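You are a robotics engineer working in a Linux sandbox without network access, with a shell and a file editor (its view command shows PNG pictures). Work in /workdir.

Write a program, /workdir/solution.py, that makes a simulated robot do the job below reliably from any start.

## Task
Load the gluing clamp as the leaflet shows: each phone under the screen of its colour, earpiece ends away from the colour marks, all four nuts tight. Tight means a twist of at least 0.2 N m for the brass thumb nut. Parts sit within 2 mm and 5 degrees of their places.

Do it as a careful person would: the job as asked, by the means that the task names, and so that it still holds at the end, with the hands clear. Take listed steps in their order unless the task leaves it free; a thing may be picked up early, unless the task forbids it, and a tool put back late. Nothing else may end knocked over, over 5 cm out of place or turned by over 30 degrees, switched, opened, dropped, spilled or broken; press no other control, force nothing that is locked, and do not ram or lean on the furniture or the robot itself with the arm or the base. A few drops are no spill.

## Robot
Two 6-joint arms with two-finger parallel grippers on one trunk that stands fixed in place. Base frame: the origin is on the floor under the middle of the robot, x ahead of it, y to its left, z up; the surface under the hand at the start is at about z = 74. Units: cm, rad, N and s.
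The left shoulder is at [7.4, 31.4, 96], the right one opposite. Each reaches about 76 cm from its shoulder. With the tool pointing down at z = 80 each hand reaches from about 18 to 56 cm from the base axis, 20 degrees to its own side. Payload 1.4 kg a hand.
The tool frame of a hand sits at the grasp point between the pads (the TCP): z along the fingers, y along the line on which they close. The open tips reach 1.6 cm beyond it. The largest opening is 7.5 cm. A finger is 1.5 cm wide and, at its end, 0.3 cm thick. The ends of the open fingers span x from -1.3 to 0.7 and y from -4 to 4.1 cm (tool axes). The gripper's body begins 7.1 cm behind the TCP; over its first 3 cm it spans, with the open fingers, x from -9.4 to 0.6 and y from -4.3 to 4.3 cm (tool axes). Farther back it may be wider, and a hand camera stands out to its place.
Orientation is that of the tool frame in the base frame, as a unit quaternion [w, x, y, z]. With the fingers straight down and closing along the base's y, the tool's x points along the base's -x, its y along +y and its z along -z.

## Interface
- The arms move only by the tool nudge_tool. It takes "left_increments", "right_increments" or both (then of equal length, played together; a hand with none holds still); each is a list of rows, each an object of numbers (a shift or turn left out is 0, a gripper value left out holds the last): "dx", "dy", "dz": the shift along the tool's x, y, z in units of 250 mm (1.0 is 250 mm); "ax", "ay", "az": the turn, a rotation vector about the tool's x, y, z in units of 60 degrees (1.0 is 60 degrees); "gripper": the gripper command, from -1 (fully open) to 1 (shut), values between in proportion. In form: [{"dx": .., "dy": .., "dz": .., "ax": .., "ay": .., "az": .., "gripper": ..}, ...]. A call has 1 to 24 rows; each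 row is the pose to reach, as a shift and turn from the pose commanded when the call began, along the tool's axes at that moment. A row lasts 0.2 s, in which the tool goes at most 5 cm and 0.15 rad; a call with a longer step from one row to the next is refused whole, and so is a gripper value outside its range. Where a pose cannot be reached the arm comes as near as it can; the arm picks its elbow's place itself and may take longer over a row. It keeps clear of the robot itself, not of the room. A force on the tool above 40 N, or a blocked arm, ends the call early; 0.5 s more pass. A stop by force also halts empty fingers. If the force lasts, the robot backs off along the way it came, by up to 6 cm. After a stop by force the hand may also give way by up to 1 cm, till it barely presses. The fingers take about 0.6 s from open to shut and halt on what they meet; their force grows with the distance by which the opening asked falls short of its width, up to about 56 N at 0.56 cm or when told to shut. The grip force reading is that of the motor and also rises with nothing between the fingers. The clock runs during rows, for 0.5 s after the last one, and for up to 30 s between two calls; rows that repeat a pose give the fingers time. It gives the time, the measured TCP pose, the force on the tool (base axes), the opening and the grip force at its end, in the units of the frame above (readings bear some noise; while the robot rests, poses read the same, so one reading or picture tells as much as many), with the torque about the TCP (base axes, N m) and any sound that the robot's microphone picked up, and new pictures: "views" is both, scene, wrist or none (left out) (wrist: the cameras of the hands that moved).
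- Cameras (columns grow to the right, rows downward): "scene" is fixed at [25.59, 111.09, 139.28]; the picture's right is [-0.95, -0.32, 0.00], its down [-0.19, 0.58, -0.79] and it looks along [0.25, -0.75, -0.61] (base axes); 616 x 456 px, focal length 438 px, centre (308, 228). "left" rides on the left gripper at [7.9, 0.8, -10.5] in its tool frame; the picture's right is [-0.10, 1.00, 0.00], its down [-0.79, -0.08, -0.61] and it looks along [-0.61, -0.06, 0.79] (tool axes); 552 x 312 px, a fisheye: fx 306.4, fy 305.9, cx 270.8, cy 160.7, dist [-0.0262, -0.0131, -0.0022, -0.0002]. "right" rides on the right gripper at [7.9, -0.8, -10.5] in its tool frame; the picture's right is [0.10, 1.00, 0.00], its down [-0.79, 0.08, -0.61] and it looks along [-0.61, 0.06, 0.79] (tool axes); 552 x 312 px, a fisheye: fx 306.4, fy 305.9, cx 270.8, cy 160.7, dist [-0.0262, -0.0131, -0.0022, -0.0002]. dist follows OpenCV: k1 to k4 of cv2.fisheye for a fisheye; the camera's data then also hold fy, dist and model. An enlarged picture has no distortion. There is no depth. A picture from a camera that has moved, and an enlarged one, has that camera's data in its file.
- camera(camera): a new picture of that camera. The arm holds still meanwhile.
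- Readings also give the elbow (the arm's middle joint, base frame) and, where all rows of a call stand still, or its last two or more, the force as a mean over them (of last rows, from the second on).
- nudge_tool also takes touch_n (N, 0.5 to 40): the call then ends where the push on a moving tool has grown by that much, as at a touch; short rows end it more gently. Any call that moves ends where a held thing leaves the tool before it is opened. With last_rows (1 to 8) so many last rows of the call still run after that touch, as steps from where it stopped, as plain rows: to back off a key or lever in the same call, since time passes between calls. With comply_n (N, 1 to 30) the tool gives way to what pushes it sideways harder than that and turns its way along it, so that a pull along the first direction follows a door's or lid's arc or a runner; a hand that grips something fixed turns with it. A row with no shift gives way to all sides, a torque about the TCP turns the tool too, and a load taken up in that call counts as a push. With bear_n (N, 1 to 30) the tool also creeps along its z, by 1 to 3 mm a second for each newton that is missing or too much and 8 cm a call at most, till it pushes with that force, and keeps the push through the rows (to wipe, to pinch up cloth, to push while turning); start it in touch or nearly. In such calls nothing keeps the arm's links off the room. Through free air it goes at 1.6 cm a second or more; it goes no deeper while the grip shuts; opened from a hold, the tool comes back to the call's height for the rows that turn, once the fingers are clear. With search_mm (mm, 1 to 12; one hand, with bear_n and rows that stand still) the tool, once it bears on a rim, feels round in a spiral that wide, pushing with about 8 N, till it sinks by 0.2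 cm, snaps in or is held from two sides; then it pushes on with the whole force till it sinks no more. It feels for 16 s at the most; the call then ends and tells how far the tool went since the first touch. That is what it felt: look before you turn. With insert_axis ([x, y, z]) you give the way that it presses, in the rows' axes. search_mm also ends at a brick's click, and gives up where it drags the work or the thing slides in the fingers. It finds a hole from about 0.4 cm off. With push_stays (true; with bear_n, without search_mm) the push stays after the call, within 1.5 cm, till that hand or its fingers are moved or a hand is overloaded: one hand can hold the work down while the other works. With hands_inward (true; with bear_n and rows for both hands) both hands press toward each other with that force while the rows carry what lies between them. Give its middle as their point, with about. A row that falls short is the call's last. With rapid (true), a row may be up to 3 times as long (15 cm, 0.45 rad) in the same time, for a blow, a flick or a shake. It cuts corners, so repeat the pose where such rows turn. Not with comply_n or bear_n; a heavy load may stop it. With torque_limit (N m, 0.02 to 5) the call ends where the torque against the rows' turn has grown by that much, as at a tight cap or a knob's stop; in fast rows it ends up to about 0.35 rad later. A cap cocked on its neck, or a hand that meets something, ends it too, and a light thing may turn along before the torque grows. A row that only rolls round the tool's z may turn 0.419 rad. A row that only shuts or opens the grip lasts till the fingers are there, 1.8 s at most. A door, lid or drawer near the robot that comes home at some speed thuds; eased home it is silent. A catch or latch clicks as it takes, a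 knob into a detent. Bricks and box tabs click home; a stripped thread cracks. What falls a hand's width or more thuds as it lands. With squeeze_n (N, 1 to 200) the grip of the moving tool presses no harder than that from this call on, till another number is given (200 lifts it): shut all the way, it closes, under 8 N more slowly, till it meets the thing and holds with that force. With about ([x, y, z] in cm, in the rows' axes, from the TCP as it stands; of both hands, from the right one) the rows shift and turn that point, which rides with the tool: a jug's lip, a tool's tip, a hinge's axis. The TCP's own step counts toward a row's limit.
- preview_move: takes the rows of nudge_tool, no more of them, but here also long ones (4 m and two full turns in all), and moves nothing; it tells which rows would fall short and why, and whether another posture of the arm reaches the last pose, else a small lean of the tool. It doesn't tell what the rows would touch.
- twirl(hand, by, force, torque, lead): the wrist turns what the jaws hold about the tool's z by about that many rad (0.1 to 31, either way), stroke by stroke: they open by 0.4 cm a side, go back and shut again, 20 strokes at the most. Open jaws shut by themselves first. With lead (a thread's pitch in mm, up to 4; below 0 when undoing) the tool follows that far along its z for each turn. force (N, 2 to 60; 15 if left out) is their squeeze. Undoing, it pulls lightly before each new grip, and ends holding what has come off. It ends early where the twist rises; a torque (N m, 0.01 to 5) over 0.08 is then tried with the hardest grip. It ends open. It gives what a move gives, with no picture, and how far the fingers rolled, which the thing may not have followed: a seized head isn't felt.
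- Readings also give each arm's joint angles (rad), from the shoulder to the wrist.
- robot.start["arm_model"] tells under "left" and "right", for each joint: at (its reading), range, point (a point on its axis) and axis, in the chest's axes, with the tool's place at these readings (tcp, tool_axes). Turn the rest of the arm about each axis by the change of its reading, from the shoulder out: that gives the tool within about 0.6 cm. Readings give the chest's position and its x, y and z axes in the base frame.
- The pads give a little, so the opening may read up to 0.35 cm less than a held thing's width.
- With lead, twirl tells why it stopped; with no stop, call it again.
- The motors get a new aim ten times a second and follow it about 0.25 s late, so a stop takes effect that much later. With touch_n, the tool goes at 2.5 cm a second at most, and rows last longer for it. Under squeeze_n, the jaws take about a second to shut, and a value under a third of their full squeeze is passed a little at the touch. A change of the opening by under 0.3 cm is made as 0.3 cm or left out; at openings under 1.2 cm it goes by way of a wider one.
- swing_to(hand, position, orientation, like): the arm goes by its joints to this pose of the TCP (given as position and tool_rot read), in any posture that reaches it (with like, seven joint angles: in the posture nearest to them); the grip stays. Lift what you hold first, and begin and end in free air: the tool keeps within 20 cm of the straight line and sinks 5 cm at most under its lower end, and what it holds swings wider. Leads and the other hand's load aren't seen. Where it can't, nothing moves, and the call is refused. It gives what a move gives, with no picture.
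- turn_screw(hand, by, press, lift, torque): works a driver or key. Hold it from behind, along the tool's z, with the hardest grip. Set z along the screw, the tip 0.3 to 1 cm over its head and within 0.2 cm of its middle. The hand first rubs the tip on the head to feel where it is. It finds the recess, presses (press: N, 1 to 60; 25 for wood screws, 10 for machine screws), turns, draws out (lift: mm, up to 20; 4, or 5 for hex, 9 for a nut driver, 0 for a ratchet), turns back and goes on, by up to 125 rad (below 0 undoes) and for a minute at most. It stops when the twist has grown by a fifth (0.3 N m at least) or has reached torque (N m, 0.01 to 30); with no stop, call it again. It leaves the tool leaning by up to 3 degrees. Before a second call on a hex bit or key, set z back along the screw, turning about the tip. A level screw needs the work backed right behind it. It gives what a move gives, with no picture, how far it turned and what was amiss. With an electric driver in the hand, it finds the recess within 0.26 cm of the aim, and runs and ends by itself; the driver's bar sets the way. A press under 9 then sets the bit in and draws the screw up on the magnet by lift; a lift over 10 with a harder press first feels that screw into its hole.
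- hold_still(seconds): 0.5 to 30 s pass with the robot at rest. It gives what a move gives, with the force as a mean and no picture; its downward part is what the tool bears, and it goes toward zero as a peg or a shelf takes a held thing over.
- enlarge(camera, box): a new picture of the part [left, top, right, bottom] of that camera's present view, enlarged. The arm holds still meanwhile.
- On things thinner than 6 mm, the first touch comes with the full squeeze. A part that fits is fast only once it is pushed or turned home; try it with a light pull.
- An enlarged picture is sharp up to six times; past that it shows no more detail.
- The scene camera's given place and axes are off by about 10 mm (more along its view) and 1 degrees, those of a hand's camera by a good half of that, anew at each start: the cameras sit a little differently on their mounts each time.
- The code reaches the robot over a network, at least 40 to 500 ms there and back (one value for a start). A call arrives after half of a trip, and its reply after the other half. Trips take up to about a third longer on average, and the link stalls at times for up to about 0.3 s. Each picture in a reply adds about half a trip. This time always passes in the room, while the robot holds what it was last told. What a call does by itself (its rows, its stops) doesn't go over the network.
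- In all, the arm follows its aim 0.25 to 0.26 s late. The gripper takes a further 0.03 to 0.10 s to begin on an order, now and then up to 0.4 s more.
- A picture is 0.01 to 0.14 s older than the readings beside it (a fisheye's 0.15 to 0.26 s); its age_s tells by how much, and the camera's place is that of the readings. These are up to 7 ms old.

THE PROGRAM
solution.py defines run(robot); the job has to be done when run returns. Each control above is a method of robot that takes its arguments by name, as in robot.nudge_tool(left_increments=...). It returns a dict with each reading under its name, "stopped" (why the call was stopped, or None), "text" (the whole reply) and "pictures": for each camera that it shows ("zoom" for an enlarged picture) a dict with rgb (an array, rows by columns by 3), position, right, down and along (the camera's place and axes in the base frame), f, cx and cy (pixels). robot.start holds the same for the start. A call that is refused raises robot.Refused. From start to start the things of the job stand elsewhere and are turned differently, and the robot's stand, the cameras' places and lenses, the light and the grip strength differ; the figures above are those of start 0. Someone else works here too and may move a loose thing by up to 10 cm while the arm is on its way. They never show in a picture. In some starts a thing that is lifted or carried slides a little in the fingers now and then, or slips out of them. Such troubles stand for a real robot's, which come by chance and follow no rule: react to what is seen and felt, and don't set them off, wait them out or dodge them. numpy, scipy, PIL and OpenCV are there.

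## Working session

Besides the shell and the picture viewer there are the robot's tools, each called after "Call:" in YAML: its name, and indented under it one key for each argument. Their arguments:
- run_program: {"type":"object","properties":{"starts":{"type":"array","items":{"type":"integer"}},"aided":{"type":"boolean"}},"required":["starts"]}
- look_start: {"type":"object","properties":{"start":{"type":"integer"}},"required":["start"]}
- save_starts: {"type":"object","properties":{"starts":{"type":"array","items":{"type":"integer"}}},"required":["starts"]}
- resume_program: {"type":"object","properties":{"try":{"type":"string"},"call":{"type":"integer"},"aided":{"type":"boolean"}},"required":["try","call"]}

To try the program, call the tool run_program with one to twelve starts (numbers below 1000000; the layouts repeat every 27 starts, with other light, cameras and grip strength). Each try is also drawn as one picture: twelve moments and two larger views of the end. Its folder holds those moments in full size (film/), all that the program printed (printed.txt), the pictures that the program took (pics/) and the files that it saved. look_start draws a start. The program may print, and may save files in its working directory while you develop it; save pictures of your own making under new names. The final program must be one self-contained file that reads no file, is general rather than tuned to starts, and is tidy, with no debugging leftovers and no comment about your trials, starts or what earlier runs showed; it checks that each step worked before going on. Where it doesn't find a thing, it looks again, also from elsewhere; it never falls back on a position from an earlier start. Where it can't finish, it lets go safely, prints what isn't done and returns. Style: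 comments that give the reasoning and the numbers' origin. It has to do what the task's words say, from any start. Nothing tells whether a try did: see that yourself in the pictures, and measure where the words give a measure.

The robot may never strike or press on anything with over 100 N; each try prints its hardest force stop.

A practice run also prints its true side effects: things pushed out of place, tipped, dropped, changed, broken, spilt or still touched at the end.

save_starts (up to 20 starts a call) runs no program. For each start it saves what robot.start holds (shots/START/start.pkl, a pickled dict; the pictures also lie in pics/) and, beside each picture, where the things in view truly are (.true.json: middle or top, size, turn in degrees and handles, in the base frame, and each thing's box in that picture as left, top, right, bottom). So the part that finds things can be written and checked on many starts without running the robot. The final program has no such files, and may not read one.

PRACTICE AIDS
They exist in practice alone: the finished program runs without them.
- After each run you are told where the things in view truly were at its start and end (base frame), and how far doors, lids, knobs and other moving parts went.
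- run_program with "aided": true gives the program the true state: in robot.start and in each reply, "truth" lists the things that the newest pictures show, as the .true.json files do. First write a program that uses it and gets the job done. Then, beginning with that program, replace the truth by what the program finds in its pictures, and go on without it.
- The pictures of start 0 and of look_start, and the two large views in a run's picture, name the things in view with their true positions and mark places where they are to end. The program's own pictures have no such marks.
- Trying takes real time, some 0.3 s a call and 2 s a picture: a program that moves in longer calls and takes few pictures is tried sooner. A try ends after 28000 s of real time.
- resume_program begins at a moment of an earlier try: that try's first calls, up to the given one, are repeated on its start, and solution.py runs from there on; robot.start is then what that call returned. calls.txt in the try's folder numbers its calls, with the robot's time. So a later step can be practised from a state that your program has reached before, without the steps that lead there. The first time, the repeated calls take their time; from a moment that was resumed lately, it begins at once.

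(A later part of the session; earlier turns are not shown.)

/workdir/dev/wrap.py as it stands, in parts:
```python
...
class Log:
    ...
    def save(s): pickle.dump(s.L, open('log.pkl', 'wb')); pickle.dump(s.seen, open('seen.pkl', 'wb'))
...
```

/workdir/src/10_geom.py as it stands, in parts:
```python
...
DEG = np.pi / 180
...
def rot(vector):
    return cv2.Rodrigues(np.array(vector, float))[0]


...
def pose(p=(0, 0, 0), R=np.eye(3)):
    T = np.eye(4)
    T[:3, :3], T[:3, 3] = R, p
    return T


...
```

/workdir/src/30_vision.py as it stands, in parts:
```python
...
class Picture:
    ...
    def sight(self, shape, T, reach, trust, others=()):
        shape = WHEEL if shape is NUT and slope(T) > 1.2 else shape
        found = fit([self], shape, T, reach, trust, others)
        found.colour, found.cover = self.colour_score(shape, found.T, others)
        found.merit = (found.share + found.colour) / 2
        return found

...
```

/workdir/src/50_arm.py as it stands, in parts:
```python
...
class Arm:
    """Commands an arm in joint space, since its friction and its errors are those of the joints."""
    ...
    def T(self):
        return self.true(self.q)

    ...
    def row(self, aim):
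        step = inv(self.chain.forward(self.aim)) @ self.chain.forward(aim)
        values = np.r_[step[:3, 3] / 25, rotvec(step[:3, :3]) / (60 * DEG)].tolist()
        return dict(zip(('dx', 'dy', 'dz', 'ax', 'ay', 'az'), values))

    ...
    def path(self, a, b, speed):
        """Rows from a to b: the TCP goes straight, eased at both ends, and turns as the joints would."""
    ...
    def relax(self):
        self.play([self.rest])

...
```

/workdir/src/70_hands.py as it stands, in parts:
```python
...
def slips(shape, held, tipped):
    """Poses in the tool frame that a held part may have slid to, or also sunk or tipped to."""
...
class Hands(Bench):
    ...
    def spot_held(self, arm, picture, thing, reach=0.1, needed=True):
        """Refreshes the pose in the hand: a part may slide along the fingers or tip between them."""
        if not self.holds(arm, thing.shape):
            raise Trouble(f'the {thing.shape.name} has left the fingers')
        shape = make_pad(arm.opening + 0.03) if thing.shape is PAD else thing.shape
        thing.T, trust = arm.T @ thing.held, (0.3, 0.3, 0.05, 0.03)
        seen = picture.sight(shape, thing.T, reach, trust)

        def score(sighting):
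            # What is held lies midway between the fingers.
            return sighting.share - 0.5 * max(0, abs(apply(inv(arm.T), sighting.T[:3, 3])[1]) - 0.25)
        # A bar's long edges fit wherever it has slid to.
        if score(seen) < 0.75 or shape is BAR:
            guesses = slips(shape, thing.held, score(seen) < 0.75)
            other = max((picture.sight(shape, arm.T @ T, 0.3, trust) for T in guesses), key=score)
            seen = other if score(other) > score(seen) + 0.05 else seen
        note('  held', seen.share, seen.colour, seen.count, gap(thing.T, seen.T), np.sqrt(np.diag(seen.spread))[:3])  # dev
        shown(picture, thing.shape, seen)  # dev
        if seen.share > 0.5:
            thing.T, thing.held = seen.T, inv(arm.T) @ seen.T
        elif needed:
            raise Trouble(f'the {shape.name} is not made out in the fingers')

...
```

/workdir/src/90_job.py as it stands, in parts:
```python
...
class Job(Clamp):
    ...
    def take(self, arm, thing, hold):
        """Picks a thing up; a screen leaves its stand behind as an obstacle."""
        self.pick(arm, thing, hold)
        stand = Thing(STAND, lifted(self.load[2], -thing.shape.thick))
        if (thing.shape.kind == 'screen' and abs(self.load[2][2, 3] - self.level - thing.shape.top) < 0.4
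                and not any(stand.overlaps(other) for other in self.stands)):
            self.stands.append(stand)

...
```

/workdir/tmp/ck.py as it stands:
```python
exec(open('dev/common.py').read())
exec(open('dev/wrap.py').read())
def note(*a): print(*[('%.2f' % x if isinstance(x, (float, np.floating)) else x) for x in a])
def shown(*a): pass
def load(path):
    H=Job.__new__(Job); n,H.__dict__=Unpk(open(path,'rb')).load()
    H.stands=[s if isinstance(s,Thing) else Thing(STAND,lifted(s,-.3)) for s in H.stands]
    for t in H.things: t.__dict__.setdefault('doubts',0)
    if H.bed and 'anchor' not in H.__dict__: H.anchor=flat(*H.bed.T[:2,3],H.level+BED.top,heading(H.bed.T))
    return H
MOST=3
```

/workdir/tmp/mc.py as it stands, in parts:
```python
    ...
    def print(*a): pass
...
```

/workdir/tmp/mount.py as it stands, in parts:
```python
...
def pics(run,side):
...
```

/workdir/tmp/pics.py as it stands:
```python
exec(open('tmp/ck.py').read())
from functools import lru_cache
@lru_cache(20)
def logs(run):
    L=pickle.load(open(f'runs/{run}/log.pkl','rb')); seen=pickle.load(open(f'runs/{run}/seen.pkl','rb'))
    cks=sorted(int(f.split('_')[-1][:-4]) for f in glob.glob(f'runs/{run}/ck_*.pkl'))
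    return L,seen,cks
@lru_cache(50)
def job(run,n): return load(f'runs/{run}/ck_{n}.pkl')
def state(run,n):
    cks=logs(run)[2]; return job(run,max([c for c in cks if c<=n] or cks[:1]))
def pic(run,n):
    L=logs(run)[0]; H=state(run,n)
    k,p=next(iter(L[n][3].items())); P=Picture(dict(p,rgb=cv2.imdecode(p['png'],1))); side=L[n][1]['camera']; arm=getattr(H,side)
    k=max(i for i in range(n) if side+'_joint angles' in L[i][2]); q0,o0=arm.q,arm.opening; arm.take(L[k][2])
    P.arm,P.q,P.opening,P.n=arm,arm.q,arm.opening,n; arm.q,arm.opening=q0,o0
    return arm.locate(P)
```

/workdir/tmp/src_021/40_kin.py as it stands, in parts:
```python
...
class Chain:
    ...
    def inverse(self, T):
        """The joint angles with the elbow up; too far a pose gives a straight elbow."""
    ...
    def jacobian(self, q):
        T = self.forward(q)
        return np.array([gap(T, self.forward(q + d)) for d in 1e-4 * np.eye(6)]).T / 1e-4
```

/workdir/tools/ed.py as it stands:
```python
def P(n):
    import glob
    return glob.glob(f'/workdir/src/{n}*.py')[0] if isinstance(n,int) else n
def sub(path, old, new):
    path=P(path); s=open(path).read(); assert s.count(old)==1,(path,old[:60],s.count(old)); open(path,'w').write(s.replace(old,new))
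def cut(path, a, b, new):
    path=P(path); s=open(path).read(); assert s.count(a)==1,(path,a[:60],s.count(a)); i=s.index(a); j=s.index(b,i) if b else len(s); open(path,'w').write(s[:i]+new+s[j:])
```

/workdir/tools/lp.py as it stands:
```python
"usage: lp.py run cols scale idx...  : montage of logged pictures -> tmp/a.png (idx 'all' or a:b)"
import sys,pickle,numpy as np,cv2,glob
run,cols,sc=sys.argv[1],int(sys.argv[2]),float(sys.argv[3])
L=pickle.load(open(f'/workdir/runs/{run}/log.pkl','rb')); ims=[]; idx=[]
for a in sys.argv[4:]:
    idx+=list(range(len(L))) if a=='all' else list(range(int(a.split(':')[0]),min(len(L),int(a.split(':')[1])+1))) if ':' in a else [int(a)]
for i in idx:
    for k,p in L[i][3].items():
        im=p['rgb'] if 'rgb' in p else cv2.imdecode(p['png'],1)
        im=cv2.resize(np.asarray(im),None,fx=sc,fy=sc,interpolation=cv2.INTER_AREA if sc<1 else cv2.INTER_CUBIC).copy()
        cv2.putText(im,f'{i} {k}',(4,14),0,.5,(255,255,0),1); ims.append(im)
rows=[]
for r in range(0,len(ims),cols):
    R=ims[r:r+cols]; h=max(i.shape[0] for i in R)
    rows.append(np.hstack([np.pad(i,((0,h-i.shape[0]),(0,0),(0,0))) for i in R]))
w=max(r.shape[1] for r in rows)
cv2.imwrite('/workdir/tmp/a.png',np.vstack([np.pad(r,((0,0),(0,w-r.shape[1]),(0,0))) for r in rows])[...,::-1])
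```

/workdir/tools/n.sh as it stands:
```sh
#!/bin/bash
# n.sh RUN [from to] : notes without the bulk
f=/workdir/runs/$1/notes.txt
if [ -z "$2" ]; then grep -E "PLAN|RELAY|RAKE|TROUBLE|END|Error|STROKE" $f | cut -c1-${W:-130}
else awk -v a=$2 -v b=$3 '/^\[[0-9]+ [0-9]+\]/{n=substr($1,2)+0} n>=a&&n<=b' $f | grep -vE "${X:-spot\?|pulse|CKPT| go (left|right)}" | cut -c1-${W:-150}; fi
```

```bash
cd /workdir; rm tmp/bars_*.pkl; python3 - <<'E'
import sys; sys.path.insert(0,'tools')
from ed import *
sub(70,"""            guesses = slips(shape, thing.held, score(seen) < 0.75)
            other = max((picture.sight(shape, arm.T @ T, 0.3, trust) for T in guesses), key=score)
""","""            tries = [picture.sight(shape, arm.T @ T, 0.3, trust) for T in slips(shape, thing.held, score(seen) < 0.75)]
            # A pose that hides the edges which do not fit is no better for that.
            other = max((s for s in tries if s.count > 0.9 * seen.count), key=score, default=seen)
""")
E
awk 'length>120 && !/# dev/' src/*.py; W=190 X='hop|pulse|spot\?' tools/n.sh 029_start40 | grep -B1 -A1 TROUBLE
```

```text
[102 245] RELAY left blue phone [41.73 68.69 74.73] to [42.29 45.12 74.61] 0.57 hold [-0.65  0.00  1.18] 0.00
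[114 269] TROUBLE the left arm stopped: stopped in row 14 (left hand): the held thing left the tool; the commanded pose is now the measured one
[123 286] PLAN blue phone [41.39 62.49 74.97] to [ 0.00 -8.40  0.62] hold [-1.15  0.00  1.15] 16.00 roll 0.24
--
[347 654] PLAN pad [51.04 61.63 74.82] to [ 0.00 -8.40  1.72] hold [ 0.18 -0.00  0.78] 34.00 roll 0.45
[362 675] TROUBLE the fingers did not get down beside the pad
[366 685] PLAN pad [50.98 61.56 74.57] to [ 0.00 -8.40  1.72] hold [ 4.18 -0.00  0.78] 34.00 roll 0.45
[379 706] TROUBLE the left arm stopped: stopped in row 2 (left hand): the force on the tool passed its limit at 40 N (the readings are from after the stop); the commanded pose is now the mea
[384 716] PLAN pad [51.17 61.69 74.62] to [ 0.00 -8.40  1.72] hold [-0.68  0.00  0.69] 39.00 roll 0.45
[398 736] TROUBLE the fingers did not get down beside the pad
[402 746] RELAY left pad [51.11 61.62 74.54] to [41.86  3.96 75.89] -179.35 hold [ 2.18 -0.00  0.78] 34.00
```

```bash
cd /workdir; W=190 X='hop|pulse|spot\?' tools/n.sh 029_start40 347 420; python3 tools/lp.py 029_start40 3 0.7 354:362 372:379
```

```text
[347 654]   spot pad 0.99 1.00 0.74 92 [-3.84 -2.07  0.04  0.00  0.00 -0.96]
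[347 654] CKPT 347 2
[347 654] direct cost 2.55
[347 654] PLAN pad [51.04 61.63 74.82] to [ 0.00 -8.40  1.72] hold [ 0.18 -0.00  0.78] 34.00 roll 0.45
[348 660] go left [-0.74  1.25  0.59  1.16  0.98 -1.39] miss [-0.11  0.36 -1.18  0.76 -0.03 -0.11] [0.01 0.14 0.20]
[349 660]   spot pad 0.99 0.93 0.99 129 [-0.10  0.21 -0.01 -0.00  0.00  0.01]
[351 664]   spot pad 1.00 0.93 0.98 193 [-0.06  0.00 -0.00 -0.00 -0.00 -0.00]
[355 672] lower 2.33 4.72 [-0.27 -0.26 -1.54 -0.02  0.02 -0.00] [-4.6, -3.9, 3.0]
[356 672]   spot pad 0.93 0.93 0.95 184 [ 0.03 -0.11 -0.08 -0.00  0.00 -0.00]
[358 673]   spot pad 0.88 0.93 0.95 174 [-0.01 -0.01 -0.04 -0.00  0.00  0.00]
[360 674]   spot pad 0.93 0.86 0.95 183 [ 0.09 -0.12 -0.04  0.01 -0.00 -0.00]
[362 675]   spot pad 0.88 0.86 0.95 173 [-0.01 -0.05 -0.07 -0.00  0.00 -0.00]
[362 675] before grip 146.00 [ 0.28  0.37  0.81 -0.01 -0.02  0.00]
[362 675] TROUBLE the fingers did not get down beside the pad
[364 680] go left [-0.72  1.15  0.55  1.29  0.96 -1.36] miss [-0.03 -0.18 -2.37  1.63 -0.08 -0.25] [0.17 0.15 1.23]
[364 680] CKPT 364 2
[365 685] go left [ 0.10  0.97  0.81  1.24  1.56 -0.03] miss [-0.09 -0.30 -0.12  0.04 -0.42 -0.13] [ 0.08 -0.05  0.29]
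[366 685]   bed 0.90 568 [ 0.11 -0.07 -0.20  0.00  0.00 -0.00] [0.01 0.01 0.02] [ 0.07 -0.20 -0.04 -0.00 -0.00 -0.00]
[366 685] INSPECT blue screen 0.71 0.99 0.78 153 [-0.00 -0.02 -0.00  0.02  0.01 -0.10]
[366 685] INSPECT pad 0.57 1.00 0.92 59 [-0.04  0.02  0.00 -0.00  0.00  0.04]
[366 685] INSPECT pad 0.80 1.00 1.00 94 [-0.01 -0.02  0.00 -0.00  0.02 -0.20]
[366 685] CKPT 366 2
[366 685] direct cost 3.45
[366 685] PLAN pad [50.98 61.56 74.57] to [ 0.00 -8.40  1.72] hold [ 4.18 -0.00  0.78] 34.00 roll 0.45
[368 693] go left [-0.81  1.22  0.66  1.18  0.97 -1.47] miss [ 0.19 -0.02 -0.22  0.07 -0.24  0.11] [ 0.21 -0.13  0.14]
[369 693]   spot pad 0.99 0.86 1.00 137 [ 0.26  0.11  0.21 -0.00 -0.00 -0.00]
[371 696]   spot pad 1.00 0.86 0.97 165 [-0.26  0.29  0.05 -0.00 -0.00  0.01]
[373 702] lower 1.94 4.34 [-0.20 -0.33 -1.10 -0.02  0.02 -0.00] [-2.7, -2.8, 3.9]
[374 702]   spot pad 0.84 0.85 0.96 133 [ 0.06 -0.11 -0.11  0.00  0.00 -0.00]
[376 703]   spot pad 0.89 0.85 0.96 139 [ 0.04 -0.08 -0.07 -0.00  0.00  0.00]
[378 704]   spot pad 0.84 0.85 0.96 132 [ 0.08 -0.08 -0.03  0.00 -0.00 -0.00]
[379 706] TROUBLE the left arm stopped: stopped in row 2 (left hand): the force on the tool passed its limit at 40 N (the readings are from after the stop); the commanded pose is now the mea
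[382 711] go left [-0.80  1.11  0.63  1.31  0.93 -1.44] miss [ 0.02  0.19 -0.24  0.21 -0.03 -0.04] [ 0.01 -0.04 -0.06]
[382 711] CKPT 382 2
[383 716] go left [ 0.10  0.97  0.81  1.24  1.56 -0.03] miss [ 0.09 -0.37  0.34 -0.38 -0.03  0.26] [ 0.07 -0.11  0.14]
[384 716]   bed 0.91 578 [ 0.12 -0.08 -0.18  0.00  0.00 -0.00] [0.01 0.01 0.02] [ 0.01 -0.01 -0.02 -0.00 -0.00  0.00]
[384 716] INSPECT blue screen 0.71 0.99 0.76 149 [-0.01 -0.02 -0.00  0.02  0.01 -0.06]
[384 716] INSPECT pad 0.58 1.00 0.93 60 [-0.04  0.02 -0.00 -0.00  0.00 -0.00]
[384 716] INSPECT pad 0.80 1.00 1.00 94 [-0.01 -0.02  0.00 -0.00  0.01 -0.14]
[384 716] CKPT 384 2
[384 716] direct cost 4.34
[384 716] PLAN pad [51.17 61.69 74.62] to [ 0.00 -8.40  1.72] hold [-0.68  0.00  0.69] 39.00 roll 0.45
[386 724] go left [-0.75  1.25  0.63  1.11  0.89 -1.38] miss [ 0.30  0.24 -0.66  0.54  0.08  0.22] [ 0.14 -0.23  0.07]
[387 724]   spot pad 0.99 0.97 0.96 118 [ 0.03 -0.01  0.17 -0.00 -0.00 -0.00]
[389 727]   spot pad 1.00 0.94 0.96 204 [-0.19  0.30 -0.00  0.00 -0.00  0.01]
[391 733] lower 1.92 4.38 [-0.17 -0.28 -1.11 -0.02  0.02 -0.00] [-4.9, -4.2, 4.9]
[392 733]   spot pad 0.89 0.87 0.96 187 [-0.01 -0.15 -0.10 -0.00  0.00 -0.00]
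[394 734]   spot pad 0.91 0.86 0.96 191 [ 0.06 -0.07 -0.04  0.00 -0.00 -0.00]
[396 735]   spot pad 0.86 0.87 0.96 182 [ 0.02 -0.04 -0.07 -0.01 -0.00 -0.00]
[398 736]   spot pad 0.85 0.86 0.96 179 [ 0.05 -0.09 -0.03  0.00  0.00 -0.00]
[398 736] before grip 141.00 [ 0.30  0.45  0.82 -0.02 -0.04  0.01]
[398 736] TROUBLE the fingers did not get down beside the pad
[400 741] go left [-0.74  1.12  0.63  1.21  0.85 -1.35] miss [-0.01  0.09 -0.28 -0.03 -0.03 -0.25] [0.09 0.08 0.07]
[400 741] CKPT 400 2
[401 746] go left [ 0.10  0.97  0.81  1.24  1.56 -0.03] miss [-0.15  0.38 -0.84  0.40 -0.33 -0.11] [0.12 0.03 0.05]
[402 746]   bed 0.91 576 [ 0.13 -0.06 -0.19  0.00  0.00 -0.00] [0.01 0.01 0.02] [ 0.00  0.02 -0.03 -0.00 -0.00  0.00]
[402 746] INSPECT blue screen 0.67 0.99 0.75 142 [-0.01 -0.02 -0.00  0.02  0.01 -0.11]
[402 746] INSPECT pad 0.58 1.00 0.92 59 [-0.04  0.01  0.00  0.00 -0.00 -0.07]
[402 746] INSPECT pad 0.86 1.00 1.00 102 [-0.01 -0.01  0.00 -0.00  0.02 -0.14]
[402 746] CKPT 402 2
[402 746] direct cost 5.19
[402 746] RELAY left pad [51.11 61.62 74.54] to [41.86  3.96 75.89] -179.35 hold [ 2.18 -0.00  0.78] 34.00
[404 754] go left [-0.77  1.25  0.61  1.18  0.98 -1.42] miss [ 0.20  0.49 -0.40  0.49 -0.13  0.24] [ 0.01 -0.31 -0.25]
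[405 754]   spot pad 0.99 0.86 0.99 137 [ 0.23  0.16  0.24  0.00 -0.00  0.00]
[407 758]   spot pad 0.89 0.86 0.97 163 [-0.26  0.30 -0.02 -0.00 -0.00  0.01]
[410 766] lower 1.54 3.96 [-0.30 -0.39 -1.45 -0.02  0.02  0.00] [-3.5, -4.4, 3.4]
[411 766]   spot pad 0.93 0.85 0.93 173 [ 0.03 -0.09  0.02  0.00  0.00 -0.00]
[411 766] before grip 146.00 [ 0.07 -0.02  0.06  0.00 -0.00  0.00]
[413 769] gripped 4.98 8.00 [ 0.11 -0.05  0.21 -0.00 -0.00  0.00]
[414 770] go left [-0.75  1.27  0.60  1.14  0.98 -1.38] miss [ 0.01  0.26 -0.60  0.31  0.00  0.01] [0.04 0.03 0.03]
[415 770]   held 0.85 0.82 133 [ 0.06 -0.02  0.17  0.00  0.00  0.00] [0.02 0.02 0.01]
[415 770] carry at 85.69
[417 780] go left [0.75 0.55 1.97 0.13 1.96 0.64] miss [ 0.08  0.51 -0.92  1.14 -0.00  0.28] [-0.02 -0.09 -0.08]
[418 780]   held 0.81 0.84 127 [-0.00 -0.00  0.00 -0.00 -0.00 -0.00] [0.02 0.01 0.01]
[420 785] lower 1.18 3.48 [-0.26  0.21 -0.77  0.01  0.01  0.00] [-2.7, 2.3, 5.1]
```

View /workdir/tmp/a.png

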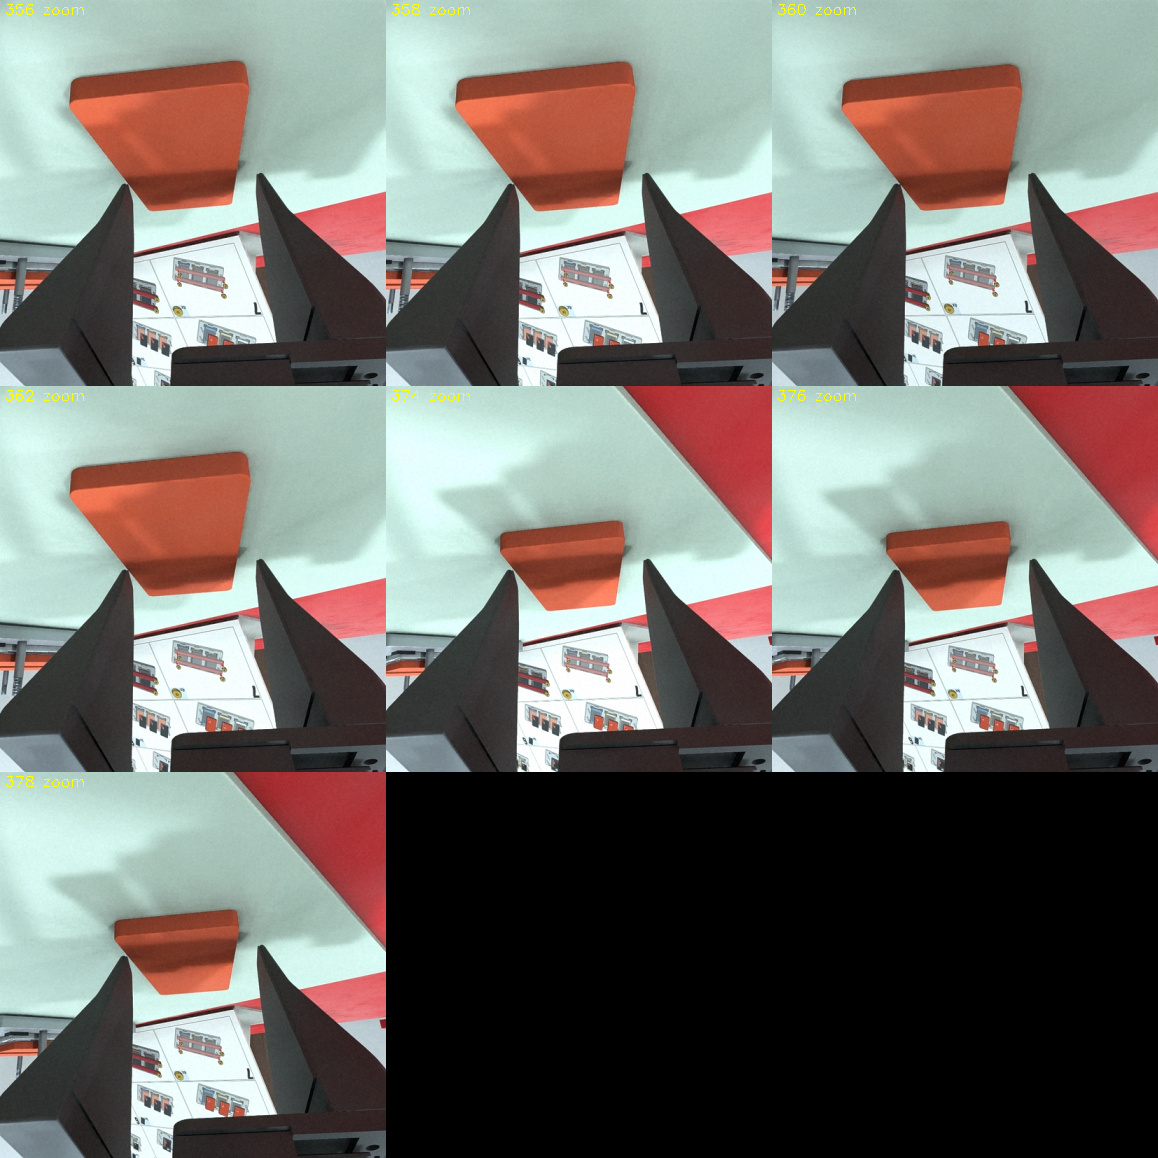

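```bash
cd /workdir; python3 - <<'E'
import pickle
L=pickle.load(open('runs/029_start40/log.pkl','rb'))
for n in (355,357,359,361,373,375,377,379,380,391,393,395,397):
    r=L[n][2]; print(n,L[n][0],r.get('left_ft_force'),r.get('left_position'),r.get('left_joint angles'),r.get('stopped'))
E
grep -h -B3 "fingers missed the" runs/029_start{93,35,29}/notes.txt | grep -v 'spot?' | cut -c1-170
```

```text
355 nudge_tool [-4.6, -3.9, 3.0] [51.69, 62.07, 77.08] [-0.714, 1.307, 0.0, 0.597, 1.072, 0.983, -1.351] None
357 nudge_tool [-4.2, -2.7, 5.5] [51.7, 62.06, 77.01] [-0.714, 1.312, 0.0, 0.588, 1.079, 0.981, -1.351] None
359 nudge_tool [0.1, 1.9, 6.7] [51.75, 61.98, 76.95] [-0.716, 1.316, 0.0, 0.585, 1.079, 0.969, -1.351] None
361 nudge_tool [-0.5, 0.6, 8.6] [51.72, 61.95, 76.87] [-0.717, 1.319, 0.0, 0.583, 1.08, 0.965, -1.351] None
373 nudge_tool [-2.7, -2.8, 3.9] [48.54, 64.68, 77.1] [-0.791, 1.271, 0.0, 0.67, 1.077, 0.967, -1.443] None
375 nudge_tool [-4.8, -4.4, 6.2] [48.55, 64.65, 77.02] [-0.791, 1.274, 0.0, 0.667, 1.08, 0.967, -1.443] None
377 nudge_tool [-0.5, 1.7, 9.0] [48.61, 64.62, 76.94] [-0.794, 1.292, 0.0, 0.637, 1.098, 0.946, -1.443] None
379 nudge_tool [-0.7, -1.1, 4.3] [48.4, 64.54, 76.37] [-0.801, 1.295, 0.0, 0.658, 1.082, 0.934, -1.442] stopped in row 2 (left hand): the force on the tool passed its limit at 40 N (the readings are from after the stop); the commanded pose is now the measured one
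380 swing_to [-0.7, 0.1, 1.3] [48.38, 64.58, 76.41] [-0.801, 1.293, 0.0, 0.656, 1.082, 0.934, -1.442] None
391 nudge_tool [-4.9, -4.2, 4.9] [52.53, 61.67, 77.04] [-0.724, 1.288, 0.0, 0.661, 0.997, 0.894, -1.347] None
393 nudge_tool [-3.1, -1.2, 5.9] [52.54, 61.64, 76.99] [-0.724, 1.292, 0.0, 0.66, 0.997, 0.887, -1.347] None
395 nudge_tool [-4.9, -3.1, 9.3] [52.58, 61.59, 76.89] [-0.728, 1.295, 0.0, 0.66, 0.995, 0.871, -1.347] None
397 nudge_tool [-5.1, -3.1, 9.8] [52.56, 61.57, 76.82] [-0.731, 1.307, 0.0, 0.642, 1.005, 0.86, -1.342] None
[217 424]   spot white screen 0.96 0.89 0.99 289 [-0.06 -0.07  0.03 -0.00  0.00  0.00]
[217 424] before grip 157.00 [-0.06  0.04 -0.17  0.00  0.01  0.00]
[219 427] gripped 5.54 14.20 [-0.01 -0.08 -0.05 -0.00  0.00 -0.00]
[219 427] TROUBLE the fingers missed the white screen
--
[233 446]   spot white screen 0.95 0.91 0.99 273 [-0.05 -0.01 -0.03  0.00  0.00 -0.00]
[233 446] before grip 164.00 [-0.03  0.01 -0.13  0.01  0.00 -0.00]
[235 452] gripped 0.00 13.10 [ 0.52  0.01  0.75  0.00 -0.02  0.00]
[235 452] TROUBLE the fingers missed the white screen
--
[118 284]   spot blue phone 0.86 0.93 0.99 745 [ 0.03 -0.05 -0.01  0.00  0.00  0.00]
[118 284] before grip 164.00 [ 0.05  0.04 -0.01 -0.01 -0.01 -0.00]
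[120 290] gripped 0.00 0.00 [ 0.12  0.48  0.71  0.00 -0.01  0.00]
[120 290] TROUBLE the fingers missed the blue phone
--
[255 508]   spot blue screen 0.92 0.97 0.99 314 [-0.03  0.03  0.01  0.00 -0.00  0.00]
[255 508] before grip 164.00 [ 0.03 -0.13 -0.07  0.01  0.00 -0.00]
[257 514] gripped 0.00 36.50 [ 0.45 -0.52  0.66 -0.00 -0.01 -0.00]
[257 514] TROUBLE the fingers missed the blue screen
```

```bash
cd /workdir; python3 - <<'E'
import pickle
for run,ns in (('029_start93',(232,234,235)),('029_start35',(117,119,120)),('029_start29',(254,256,257))):
    L=pickle.load(open(f'runs/{run}/log.pkl','rb'))
    for n in ns:
        r=L[n][2]; side='left' if 'left_increments' in L[n][1] else 'right'
        print(run,n,{k:(v if 'incr' not in k else [{a:round(b,3) for a,b in row.items()} for row in v][-1:]) for k,v in L[n][1].items()})
        print('    ',{k:v for k,v in r.items() if k.startswith(side) and 'elbow' not in k and 'rot' not in k or not k.startswith(('left','right','chest'))})
E
```

```text
029_start93 232 {'left_increments': [{'dx': 0.003, 'dy': 0.0, 'dz': 0.005, 'ax': -0.0, 'ay': 0.002, 'az': 0.0}]}
     {'stopped': None, 'time_s': 445.8, 'left_position': [61.0, 23.23, 78.36], 'left_ft_force': [-5.1, 0.5, 0.9], 'left_moment': [0.0, 0.01, 0.01], 'left_opening': 6.15, 'left_grip_force': 0.0, 'left_joint angles': [0.129, 1.208, 0.0, 0.716, 0.887, 1.623, 0.11], "left joints allow a turn about the tool's z of": [2.094, -1.92], 'real': 0.7896430492401123}
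029_start93 234 {'left_increments': [{'dx': -0.052, 'dy': -0.003, 'dz': -0.071, 'ax': 0.003, 'ay': -0.037, 'az': -0.001}]}
     {'stopped': None, 'time_s': 447.3, 'left_position': [61.55, 23.18, 79.29], 'left_ft_force': [0.0, -0.1, 1.1], 'left_moment': [-0.02, -0.03, 0.0], 'left_opening': 6.15, 'left_grip_force': 0.0, 'left_joint angles': [0.129, 1.206, 0.0, 0.686, 0.897, 1.625, 0.11], "left joints allow a turn about the tool's z of": [2.094, -1.92], 'real': 0.7860472202301025}
029_start93 235 {'left_increments': [{'dx': 0.0, 'dy': 0.0, 'dz': 0.0, 'ax': 0.0, 'ay': 0.0, 'az': 0.0, 'gripper': 1.0}], 'squeeze_n': 12}
     {'stopped': None, 'time_s': 451.8, 'left_position': [61.54, 23.22, 79.28], 'left_ft_force': [1.3, -0.2, 0.9], 'left_mean force': [0.99, -0.17, 0.27], 'left_moment': [-0.01, -0.01, 0.0], 'left_opening': 0.0, 'left_grip_force': 13.1, 'left_joint angles': [0.129, 1.206, 0.0, 0.688, 0.897, 1.623, 0.11], "left joints allow a turn about the tool's z of": [2.094, -1.92], 'real': 2.4388420581817627}
029_start35 117 {'left_increments': [{'dx': 0.105, 'dy': 0.018, 'dz': 0.132, 'ax': -0.022, 'ay': 0.071, 'az': 0.01}]}
     {'stopped': None, 'time_s': 284.3, 'left_position': [43.38, 67.51, 76.16], 'left_ft_force': [-3.5, -4.5, 2.5], 'left_mean force': [-3.26, -3.38, 2.3], 'left_moment': [0.04, 0.09, 0.0], 'left_opening': 7.18, 'left_grip_force': 0.0, 'left_joint angles': [-0.784, 1.185, 0.0, 0.84, 0.88, 1.696, 0.452], "left joints allow a turn about the tool's z of": [2.618, -1.571], 'real': 1.3159854412078857}
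029_start35 119 {'left_increments': [{'dx': -0.052, 'dy': -0.016, 'dz': -0.076, 'ax': 0.02, 'ay': -0.036, 'az': -0.006}]}
     {'stopped': None, 'time_s': 285.8, 'left_position': [43.54, 67.6, 76.48], 'left_ft_force': [-3.6, -3.4, -0.6], 'left_moment': [0.02, -0.01, 0.04], 'left_opening': 7.18, 'left_grip_force': 0.1, 'left_joint angles': [-0.782, 1.185, 0.0, 0.829, 0.883, 1.696, 0.452], "left joints allow a turn about the tool's z of": [2.618, -1.571], 'real': 1.1692132949829102}
029_start35 120 {'left_increments': [{'dx': 0.0, 'dy': 0.0, 'dz': 0.0, 'ax': 0.0, 'ay': 0.0, 'az': 0.0, 'gripper': 1.0}], 'squeeze_n': 20}
     {'stopped': None, 'time_s': 290.1, 'left_position': [43.45, 67.96, 76.89], 'left_ft_force': [-2.1, -1.4, 0.0], 'left_mean force': [-1.04, -0.65, 0.55], 'left_moment': [0.02, 0.02, 0.01], 'left_opening': 0.0, 'left_grip_force': 0.0, 'left_joint angles': [-0.785, 1.183, 0.0, 0.813, 0.895, 1.705, 0.449], "left joints allow a turn about the tool's z of": [2.618, -1.571], 'real': 3.848236083984375}
029_start29 254 {'left_increments': [{'dx': 0.084, 'dy': 0.056, 'dz': 0.126, 'ax': -0.058, 'ay': 0.05, 'az': 0.016}]}
     {'stopped': None, 'time_s': 508.1, 'left_position': [41.2, -10.71, 77.26], 'left_ft_force': [-3.4, 3.2, 0.7], 'left_mean force': [-2.47, 3.47, 1.02], 'left_moment': [-0.06, 0.04, 0.01], 'left_opening': 6.67, 'left_grip_force': 0.1, 'left_joint angles': [0.86, 1.229, 0.0, 0.707, 1.011, 1.78, 0.867], "left joints allow a turn about the tool's z of": [0.524, -1.047], 'real': 1.0273737907409668}
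029_start29 256 {'left_increments': [{'dx': -0.04, 'dy': -0.026, 'dz': -0.065, 'ax': 0.028, 'ay': -0.025, 'az': -0.008}]}
     {'stopped': None, 'time_s': 509.3, 'left_position': [41.46, -10.97, 77.75], 'left_ft_force': [-4.1, 4.7, -0.4], 'left_moment': [-0.01, 0.02, 0.0], 'left_opening': 6.67, 'left_grip_force': 0.1, 'left_joint angles': [0.86, 1.227, 0.0, 0.693, 1.012, 1.78, 0.867], "left joints allow a turn about the tool's z of": [0.349, -1.047], 'real': 0.5620753765106201}
029_start29 257 {'left_increments': [{'dx': 0.0, 'dy': 0.0, 'dz': 0.0, 'ax': 0.0, 'ay': 0.0, 'az': 0.0, 'gripper': 1.0}], 'squeeze_n': 12}
     {'stopped': None, 'time_s': 514.0, 'left_position': [41.61, -11.09, 78.01], 'left_ft_force': [-0.2, 0.6, 0.2], 'left_mean force': [-0.45, 0.39, 0.24], 'left_moment': [-0.03, -0.04, 0.01], 'left_opening': 0.0, 'left_grip_force': 36.5, 'left_joint angles': [0.86, 1.227, 0.0, 0.682, 1.016, 1.78, 0.867], "left joints allow a turn about the tool's z of": [0.349, -1.047], 'real': 2.3406949043273926}
```

```bash
cd /workdir; cat > tmp/t7.py <<'E'
import pickle,re,glob,numpy as np
R=[]
for d in sorted(glob.glob('runs/029_start*'))+sorted(glob.glob('runs/028_start*')):
    L=[x[:3] for x in pickle.load(open(d+'/log.pkl','rb'))]; bias=band=None
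    for l in open(d+'/notes.txt'):
        m=re.match(r'\[(\d+) \d+\] hop \[.*?\] \[.*?\] \[(.*?)\] \[(.*?)\]',l)
        if m: bias=np.array(m.group(2).split(),float); band=np.array(m.group(3).split(),float)
        m=re.match(r'\[(\d+) \d+\] gripped ',l)
        if m and bias is not None:
            n=int(m.group(1)); side='left' if 'left_increments' in L[n][1] else 'right'
            k=max(i for i in range(n-1) if side+'_joint angles' in L[i][2])
            a,b=[np.array(L[i][2][side+'_joint angles'])[[0,1,3,4,5,6]] for i in (k,n)]
            dz=L[n][2][side+'_position'][2]-L[k][2][side+'_position'][2]
            R.append((bias[2],band[2],a[2],np.degrees(b-a)[2],dz,bias[1],bias[3],np.degrees(b-a)[3]))
R=np.array(R); np.save('tmp/relax.npy',R); print(len(R))
for lo,hi in ((-1.6,-1.3),(-1.3,-1.1),(-1.1,-.9),(-.9,-.7),(-.7,-.5),(-.5,-.2),(-.2,.6)):
    s=R[(R[:,0]>=lo)&(R[:,0]<hi)]
    if len(s): print(lo,hi,len(s),'band',s[:,1].mean().round(2),'elbow q',s[:,2].mean().round(2),'d elbow pct',np.percentile(s[:,3],[0,5,25,50,95,100]).round(2),'dz',np.percentile(s[:,4],[0,50,95,100]).round(2))
print(R[R[:,4]>0.3].round(2))
E
timeout 500 python3 tmp/t7.py
```

```text
504
-1.6 -1.3 9 band 0.73 elbow q 1.9 d elbow pct [-0.17 -0.15 -0.11 -0.11  0.    0.  ] dz [0.03 0.08 0.13 0.15]
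-1.3 -1.1 7 band 0.75 elbow q 1.6 d elbow pct [-1.15 -0.84 -0.11  0.    0.08  0.11] dz [0.06 0.11 0.48 0.62]
-1.1 -0.9 25 band 0.82 elbow q 1.41 d elbow pct [-0.97 -0.74 -0.17 -0.11  0.09  0.29] dz [0.03 0.12 0.39 0.46]
-0.9 -0.7 46 band 0.86 elbow q 1.33 d elbow pct [-0.8  -0.44 -0.11 -0.11  0.    0.29] dz [-0.02  0.09  0.18  0.44]
-0.7 -0.5 81 band 0.88 elbow q 1.48 d elbow pct [-1.55 -0.4  -0.11 -0.06  0.    0.23] dz [-0.01  0.08  0.21  0.73]
-0.5 -0.2 210 band 0.91 elbow q 1.51 d elbow pct [-2.12 -0.46 -0.11  0.    0.    0.23] dz [-0.04  0.08  0.27  1.09]
-0.2 0.6 126 band 0.91 elbow q 1.38 d elbow pct [-1.43 -0.49 -0.11  0.    0.11  0.69] dz [0.   0.08 0.32 0.75]
[[ 0.06  0.96  0.71 -1.43  0.75 -0.55 -0.24  0.29]
 [ 0.22  0.94  0.91 -0.8   0.44 -0.66 -0.3   0.17]
 [-0.58  0.83  0.94 -1.26  0.72 -0.27  0.1   0.63]
 [-0.03  0.87  0.83 -0.69  0.44 -0.66 -0.16  0.11]
 [-0.8   0.91  0.78 -0.8   0.44 -0.3   0.26  0.29]
 [-0.66  0.69  0.86 -0.8   0.43 -0.12  0.31  0.52]
 [-0.67  0.81  0.84 -1.55  0.73 -0.33  0.21  0.86]
 [-0.19  1.09  0.86 -0.4   0.35 -0.81 -0.35  0.  ]
 [-0.49  0.9   0.83 -1.03  0.41 -0.17 -0.01  0.4 ]
 [-1.09  0.78  0.76 -0.52  0.41 -0.19  0.37  0.29]
 [-0.92  0.87  0.84 -0.97  0.46 -0.14  0.28  0.29]
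 [-0.44  1.11  0.72 -1.6   0.92 -0.5   0.08  0.57]
 [-0.03  0.87  0.62 -0.52  0.54 -1.04 -0.19  0.11]
 [-1.24  0.66  0.89 -1.15  0.62 -0.14  0.62  0.69]
 [-0.01  0.97  0.89 -0.52  0.33 -0.68 -0.11  0.06]
 [-0.37  0.92  0.8  -2.12  1.09 -0.55 -0.25  0.34]
 [-0.37  0.81  0.86 -0.8   0.47 -0.47 -0.05  0.29]
 [-0.51  0.95  0.83 -1.32  0.4  -0.25  0.01  0.29]
 [-0.29  0.94  0.65 -0.86  0.42 -0.37  0.3   0.4 ]
 [-0.41  1.01  0.96 -0.63  0.34 -0.66 -0.08  0.11]
 [-0.04  0.71  0.76 -0.8   0.5  -0.78 -0.27  0.17]
 [-0.28  0.98  0.95 -0.63  0.3  -0.27 -0.02  0.29]
 [-0.72  0.92  0.8  -0.69  0.36  0.    0.2   0.06]
 [-0.41  0.86  0.88 -0.8   0.57 -0.42  0.11  0.63]
 [-0.3   0.96  0.82 -0.52  0.36 -0.6   0.02  0.17]]
```

```bash
cd /workdir; cat src/40_kin.py; python3 - <<'E'
import pickle,numpy as np
np.set_printoptions(suppress=True,precision=2,linewidth=200)
for run,a,b in (('029_start93',222,235),('029_start35',111,120),('029_start29',247,257)):
    L=pickle.load(open(f'runs/{run}/log.pkl','rb')); q0=None
    for n in range(a,b+1):
        r=L[n][2]
        if L[n][0]!='nudge_tool': continue
        side='left' if 'left_increments' in L[n][1] else 'right'
        q=np.degrees(np.array(r[side+'_joint angles'])[[0,1,3,4,5,6]])
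        print(run,n,len(L[n][1][side+'_increments']),q-(q if q0 is None else q0),r[side+'_position'],r[side+'_ft_force']); q0=q
E
W=170 X='spot|CKPT' tools/n.sh 029_start93 222 235
```

```text
# ---------------------------------------------------------------- the arms

def camera_pose(data):
    return pose(data['position'], rot(rotvec(np.array([data['right'], data['down'], data['along']]).T)))


class Chain:
    """An arm's kinematics: a swivel, three pitch joints in one plane, a wrist yaw and a roll."""

    def __init__(self, start, side):
        model = start['arm_model'][side]
        self.used = [i for i, axis in enumerate(model['axis']) if norm(np.array(axis)) > 0.5]
        # One arm counts its swivel, wrist yaw and roll the other way round.
        mirror = -np.sign(model['axis'][0][2])
        self.sense = np.array([mirror, 1, 1, 1, mirror, mirror])
        q, points = self.angles(model['at']), np.array(model['point'])[self.used] + start['chest position']
        self.low, self.high = np.sort([self.angles(end) for end in np.array(model['range']).T], axis=0)
        self.base = points[0] * (1, 1, 0)
        R = self.axes(q)
        # The wrist centre is where the roll axis meets that of the wrist yaw.
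        points[4] = points[5] + R[:, 2] * ((points[4] - points[5]) @ R[:, 2])
        plane = apply(turn(z=q[0]), points[1:5] - self.base) @ (1j, 0, 1)
        # In the arm's plane, as complex numbers (up + i outward), each link at pitch 0.
        self.shoulder, self.links = plane[0], np.diff(plane) / np.exp(1j * np.cumsum(q[1:4]))
        self.hand = (np.array(model['tcp']) + start['chest position'] - points[4]) @ R * (1, 0, 1)

    def angles(self, reading):
        middle = np.array([0, 0, 0, 0, np.pi / 2, 0])
        return middle + self.sense * (np.array(reading)[self.used] - middle)

    @staticmethod
    def axes(q):
        return rot((0, 0, -q[0])) @ rot((0, q[1:4].sum(), 0)) @ rot((np.pi / 2 - q[4], 0, 0)) @ rot((0, 0, -q[5]))

    def pivots(self, q):
        return self.shoulder + np.r_[0, np.cumsum(self.links * np.exp(1j * np.cumsum(q[1:4])))]

    def forward(self, q):
        wrist, R = self.pivots(q)[-1], self.axes(q)
        return pose(self.base + (wrist.imag * np.cos(q[0]), -wrist.imag * np.sin(q[0]), wrist.real) + R @ self.hand, R)

    def inverse(self, T):
        """The joint angles with the elbow up; too far a pose gives a straight elbow."""
        x, y, z = T[:3, 3] - T[:3, :3] @ self.hand - self.base
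        swivel = -np.arctan2(y, x)
        R = rot((0, 0, swivel)) @ T[:3, :3]
        pitch = np.pi + np.arctan2(-R[0, 2], -R[2, 2])
        yaw, roll = np.pi / 2 + np.arcsin(R[1, 2]), -np.arctan2(R[1, 0], R[1, 1])
        span = z + 1j * np.hypot(x, y) - self.shoulder - self.links[2] * np.exp(1j * pitch)
        a, b = np.abs(self.links[:2])
        bend = np.arccos(np.clip((abs(span) ** 2 - a * a - b * b) / (2 * a * b), -1, 1))
        elbow = bend - np.angle(self.links[1] / self.links[0])
        shoulder = np.angle(span / (self.links[0] + self.links[1] * np.exp(1j * elbow)))
        return np.array([swivel, shoulder, elbow, pitch - shoulder - elbow, yaw, roll])

    def jacobian(self, q):
        T = self.forward(q)
        return np.array([gap(T, self.forward(q + d)) for d in 1e-4 * np.eye(6)]).T / 1e-4
029_start93 222 8 [0. 0. 0. 0. 0. 0.] [59.57, 23.27, 82.49] [1.2, -0.1, 1.5]
029_start93 225 14 [-0.23  6.7  -6.7  -1.26 -0.23 -0.23] [61.43, 23.16, 79.83] [1.4, -0.7, 1.4]
029_start93 227 3 [ 0.11 -0.29 -0.06  0.    0.4   0.11] [61.56, 23.18, 80.16] [-5.0, 1.1, -0.3]
029_start93 228 6 [ 0.    1.6  -0.11  0.06  0.    0.  ] [61.1, 23.19, 78.67] [-3.0, 0.7, 1.0]
029_start93 230 2 [ 0.    0.06 -0.11  0.    0.    0.  ] [61.12, 23.23, 78.65] [0.8, 0.0, 1.0]
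029_start93 232 2 [ 0.    0.23  0.23 -0.06  0.    0.  ] [61.0, 23.23, 78.36] [-5.1, 0.5, 0.9]
029_start93 234 1 [ 0.   -0.11 -1.72  0.57  0.11  0.  ] [61.55, 23.18, 79.29] [0.0, -0.1, 1.1]
029_start93 235 1 [ 0.    0.    0.11  0.   -0.11  0.  ] [61.54, 23.22, 79.28] [1.3, -0.2, 0.9]
029_start35 111 24 [0. 0. 0. 0. 0. 0.] [42.34, 66.09, 80.37] [1.4, 0.1, 1.4]
029_start35 112 2 [ 0.   0.   0.  -0.8  0.   0. ] [42.59, 66.34, 80.36] [0.0, 0.1, 1.5]
029_start35 114 14 [-0.69  4.7  -3.27 -4.01 -0.34 -0.92] [43.59, 68.16, 77.98] [-1.4, -2.3, 0.8]
029_start35 116 3 [ 0.06  0.23 -0.11  0.   -0.69  0.  ] [43.74, 67.92, 77.79] [-2.0, -2.8, -1.4]
029_start35 117 6 [ 0.    1.89 -0.17  0.11 -0.11  0.11] [43.38, 67.51, 76.16] [-3.5, -4.5, 2.5]
029_start35 119 1 [ 0.11  0.   -0.63  0.17  0.    0.  ] [43.54, 67.6, 76.48] [-3.6, -3.4, -0.6]
029_start35 120 1 [-0.17 -0.11 -0.92  0.69  0.52 -0.17] [43.45, 67.96, 76.89] [-2.1, -1.4, 0.0]
029_start29 248 14 [0. 0. 0. 0. 0. 0.] [41.33, -11.1, 78.37] [0.1, -0.6, 0.3]
029_start29 250 3 [ 0.   -0.06  0.    0.63  0.57  0.  ] [41.32, -10.89, 78.43] [-0.5, -0.5, -0.3]
029_start29 251 3 [ 0.11  0.   -0.23 -0.52  0.    0.  ] [41.52, -11.12, 78.57] [-1.0, 1.5, -0.5]
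029_start29 252 3 [-0.11  0.   -1.2   0.8   0.    0.  ] [41.7, -11.25, 79.14] [1.0, -1.7, 1.0]
029_start29 253 3 [ 0.   -0.11 -0.17  0.69  0.    0.  ] [41.52, -11.09, 79.21] [-2.0, 1.3, -0.1]
029_start29 254 6 [ 0.    2.41 -0.4  -0.06  0.    0.  ] [41.2, -10.71, 77.26] [-3.4, 3.2, 0.7]
029_start29 256 1 [ 0.   -0.11 -0.8   0.06  0.    0.  ] [41.46, -10.97, 77.75] [-4.1, 4.7, -0.4]
029_start29 257 1 [ 0.    0.   -0.63  0.23  0.    0.  ] [41.61, -11.09, 78.01] [-0.2, 0.6, 0.2]
[222 435] go left [0.13 1.06 0.83 0.92 1.62 0.12] miss [ 0.02  0.06  0.29 -0.41  0.05 -0.18] [ 0.02  0.01 -0.18]
[224 435]   bed 0.90 294 [ 0.03 -0.05 -0.20 -0.00  0.00 -0.00] [0.01 0.01 0.01] [-0.13 -0.09 -0.11 -0.00  0.00 -0.00]
[224 435]   free 0.98 0.79 [ 0.54  0.08  0.02  0.05 -0.97  0.58]
[224 435] CHECK white screen [ 0.54  0.08  0.02  0.05 -0.97  0.58]
[225 439] hop [-0.01  0.25 -0.36  0.38  0.04 -0.20] [-0.06  0.05 -0.08] [-0.04 -0.50 -0.44  0.08  0.05  0.07] [0.40 1.45 1.11 0.79 0.71 0.79]
[227 441] pulse [ 0.00  0.00  0.00 -0.00  0.31  0.00] [ 0.07 -0.31 -0.07 -0.02  0.37  0.11]
[228 443] lower 1.47 3.83 [-0.48  0.01 -1.45  0.00  0.03 -0.00] [-3.0, 0.7, 1.0]
[233 446] before grip 164.00 [-0.03  0.01 -0.13  0.01  0.00 -0.00]
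[235 452] gripped 0.00 13.10 [ 0.52  0.01  0.75  0.00 -0.02  0.00]
[235 452] TROUBLE the fingers missed the white screen
```

```bash
cd /workdir; grep -n "relax()" src/*.py
```

```text
src/70_hands.py:196:        arm.relax()
src/70_hands.py:276:        arm.relax()
src/70_hands.py:316:            arm.relax()
src/70_hands.py:356:                return arm.relax()
```

```bash
cd /workdir; cat > tmp/t8.py <<'E'
exec(open('tmp/pics.py').read())
def trace(run):
    L=logs(run)[0]; H=state(run,10**6); out={}; aim={}; q={}
    for side in ('left','right'):
        arm=getattr(H,side); arm.take(L[0][2]); q[side]=arm.q
    for n,(name,k,r,_) in enumerate(L):
        if name=='swing_to':
            side=k['hand']; aim[side]=q2T(k['position'],k['orientation'])
        elif name=='nudge_tool' and r:
            side='left' if 'left_increments' in k else 'right'; row=k[side+'_increments'][-1]
            aim[side]=aim[side]@pose(25*np.array([row[a] for a in ('dx','dy','dz')]),rot(60*DEG*np.array([row[a] for a in ('ax','ay','az')])))
        else: continue
        if not r: continue
        arm=getattr(H,side); arm.take(r)
        w=np.r_[r[side+'_ft_force'],100*np.array(r[side+'_moment'])]
        out[n]=(side,arm.q,(arm.chain.inverse(aim[side])-arm.q)/DEG,-(arm.chain.jacobian(arm.q).T@w)/Arm.STIFFNESS/DEG)
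    return out
if __name__=='__main__':
  for run,a,b in (('029_start93',222,235),('029_start35',111,120),('029_start29',247,257)):
    o=trace(run)
    for n in range(a,b+1):
        if n in o: print(run,n,o[n][1][1:4]/DEG,'aim-q',o[n][2][:4],'torque',o[n][3][:4])
E
timeout 300 python3 tmp/t8.py
```

```text
029_start93 222 [60.94 47.81 52.06] aim-q [-0.07  1.46  0.25 -0.20] torque [-0.00  0.63  0.50  2.75]
029_start93 225 [67.62 41.10 50.84] aim-q [-0.44  1.34  0.81 -0.86] torque [-0.17  0.70  0.56  3.82]
029_start93 227 [67.31 41.03 50.82] aim-q [-0.11 -0.19 -0.36  0.10] torque [  0.21  -0.70  -1.02 -11.87]
029_start93 228 [68.94 40.93 50.90] aim-q [-0.09  1.69 -0.34 -0.00] torque [ 0.14  0.02 -0.36 -6.45]
029_start93 230 [69.01 40.84 50.88] aim-q [-0.05  1.79 -0.25  0.01] torque [0.03 0.46 0.34 1.87]
029_start93 232 [69.22 41.04 50.81] aim-q [-0.08  1.73 -0.45  0.09] torque [ -0.04  -0.31  -0.81 -11.59]
029_start93 234 [69.10 39.35 51.43] aim-q [-0.02 -0.38  1.25 -0.54] torque [-0.04  0.45  0.26  0.78]
029_start93 235 [69.07 39.43 51.42] aim-q [ 0.03 -0.35  1.17 -0.54] torque [-0.02  0.51  0.44  3.48]
029_start35 111 [61.09 51.72 55.14] aim-q [-0.23  1.45  0.46 -1.71] torque [-0.36  0.58  0.44  2.19]
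029_start35 112 [61.12 51.72 54.31] aim-q [-0.21  1.42  0.46 -0.88] torque [0.00 0.54 0.29 0.32]
029_start35 114 [65.76 48.39 50.27] aim-q [-0.19  1.97 -0.30 -0.13] torque [-0.21 -0.07 -0.41 -6.21]
029_start35 116 [66.01 48.31 50.32] aim-q [-0.01 -0.57 -0.60  0.16] torque [-0.23 -0.92 -0.94 -7.68]
029_start35 117 [67.93 48.11 50.35] aim-q [ 0.06  1.98 -0.47  0.17] torque [ -0.26   0.08  -0.76 -13.07]
029_start35 119 [67.87 47.54 50.65] aim-q [-0.02 -0.28 -0.09 -0.09] torque [  0.08  -0.90  -1.14 -11.43]
029_start35 120 [67.85 46.64 51.32] aim-q [ 0.17 -0.25  0.81 -0.76] torque [ 0.20 -0.34 -0.52 -5.76]
029_start29 248 [68.19 42.54 56.39] aim-q [-0.36  1.31  1.03 -1.16] torque [-0.12  0.15  0.13  0.86]
029_start29 250 [68.12 42.48 56.95] aim-q [-0.07 -0.49  0.12 -0.80] torque [-0.27 -0.14 -0.08 -0.35]
029_start29 251 [68.11 42.27 56.48] aim-q [-0.06 -0.54  0.27  0.23] torque [ 0.06 -0.39 -0.43 -4.03]
029_start29 252 [68.09 41.07 57.30] aim-q [ 0.02 -0.53  1.26 -1.06] torque [-0.14  0.58  0.54  4.33]
029_start29 253 [68.03 40.95 58.00] aim-q [-0.06 -0.49  0.17 -0.95] torque [-0.25 -0.31 -0.46 -5.35]
029_start29 254 [70.41 40.52 57.93] aim-q [-0.05  1.25  0.49 -0.17] torque [ -0.18  -0.35  -0.77 -10.53]
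029_start29 256 [70.28 39.73 58.04] aim-q [-0.02 -0.42  0.84 -0.35] torque [ -0.01  -0.97  -1.30 -14.69]
029_start29 257 [70.30 39.11 58.24] aim-q [ 0.01 -0.45  1.46 -0.55] torque [ 0.10  0.03 -0.04 -0.85]
```

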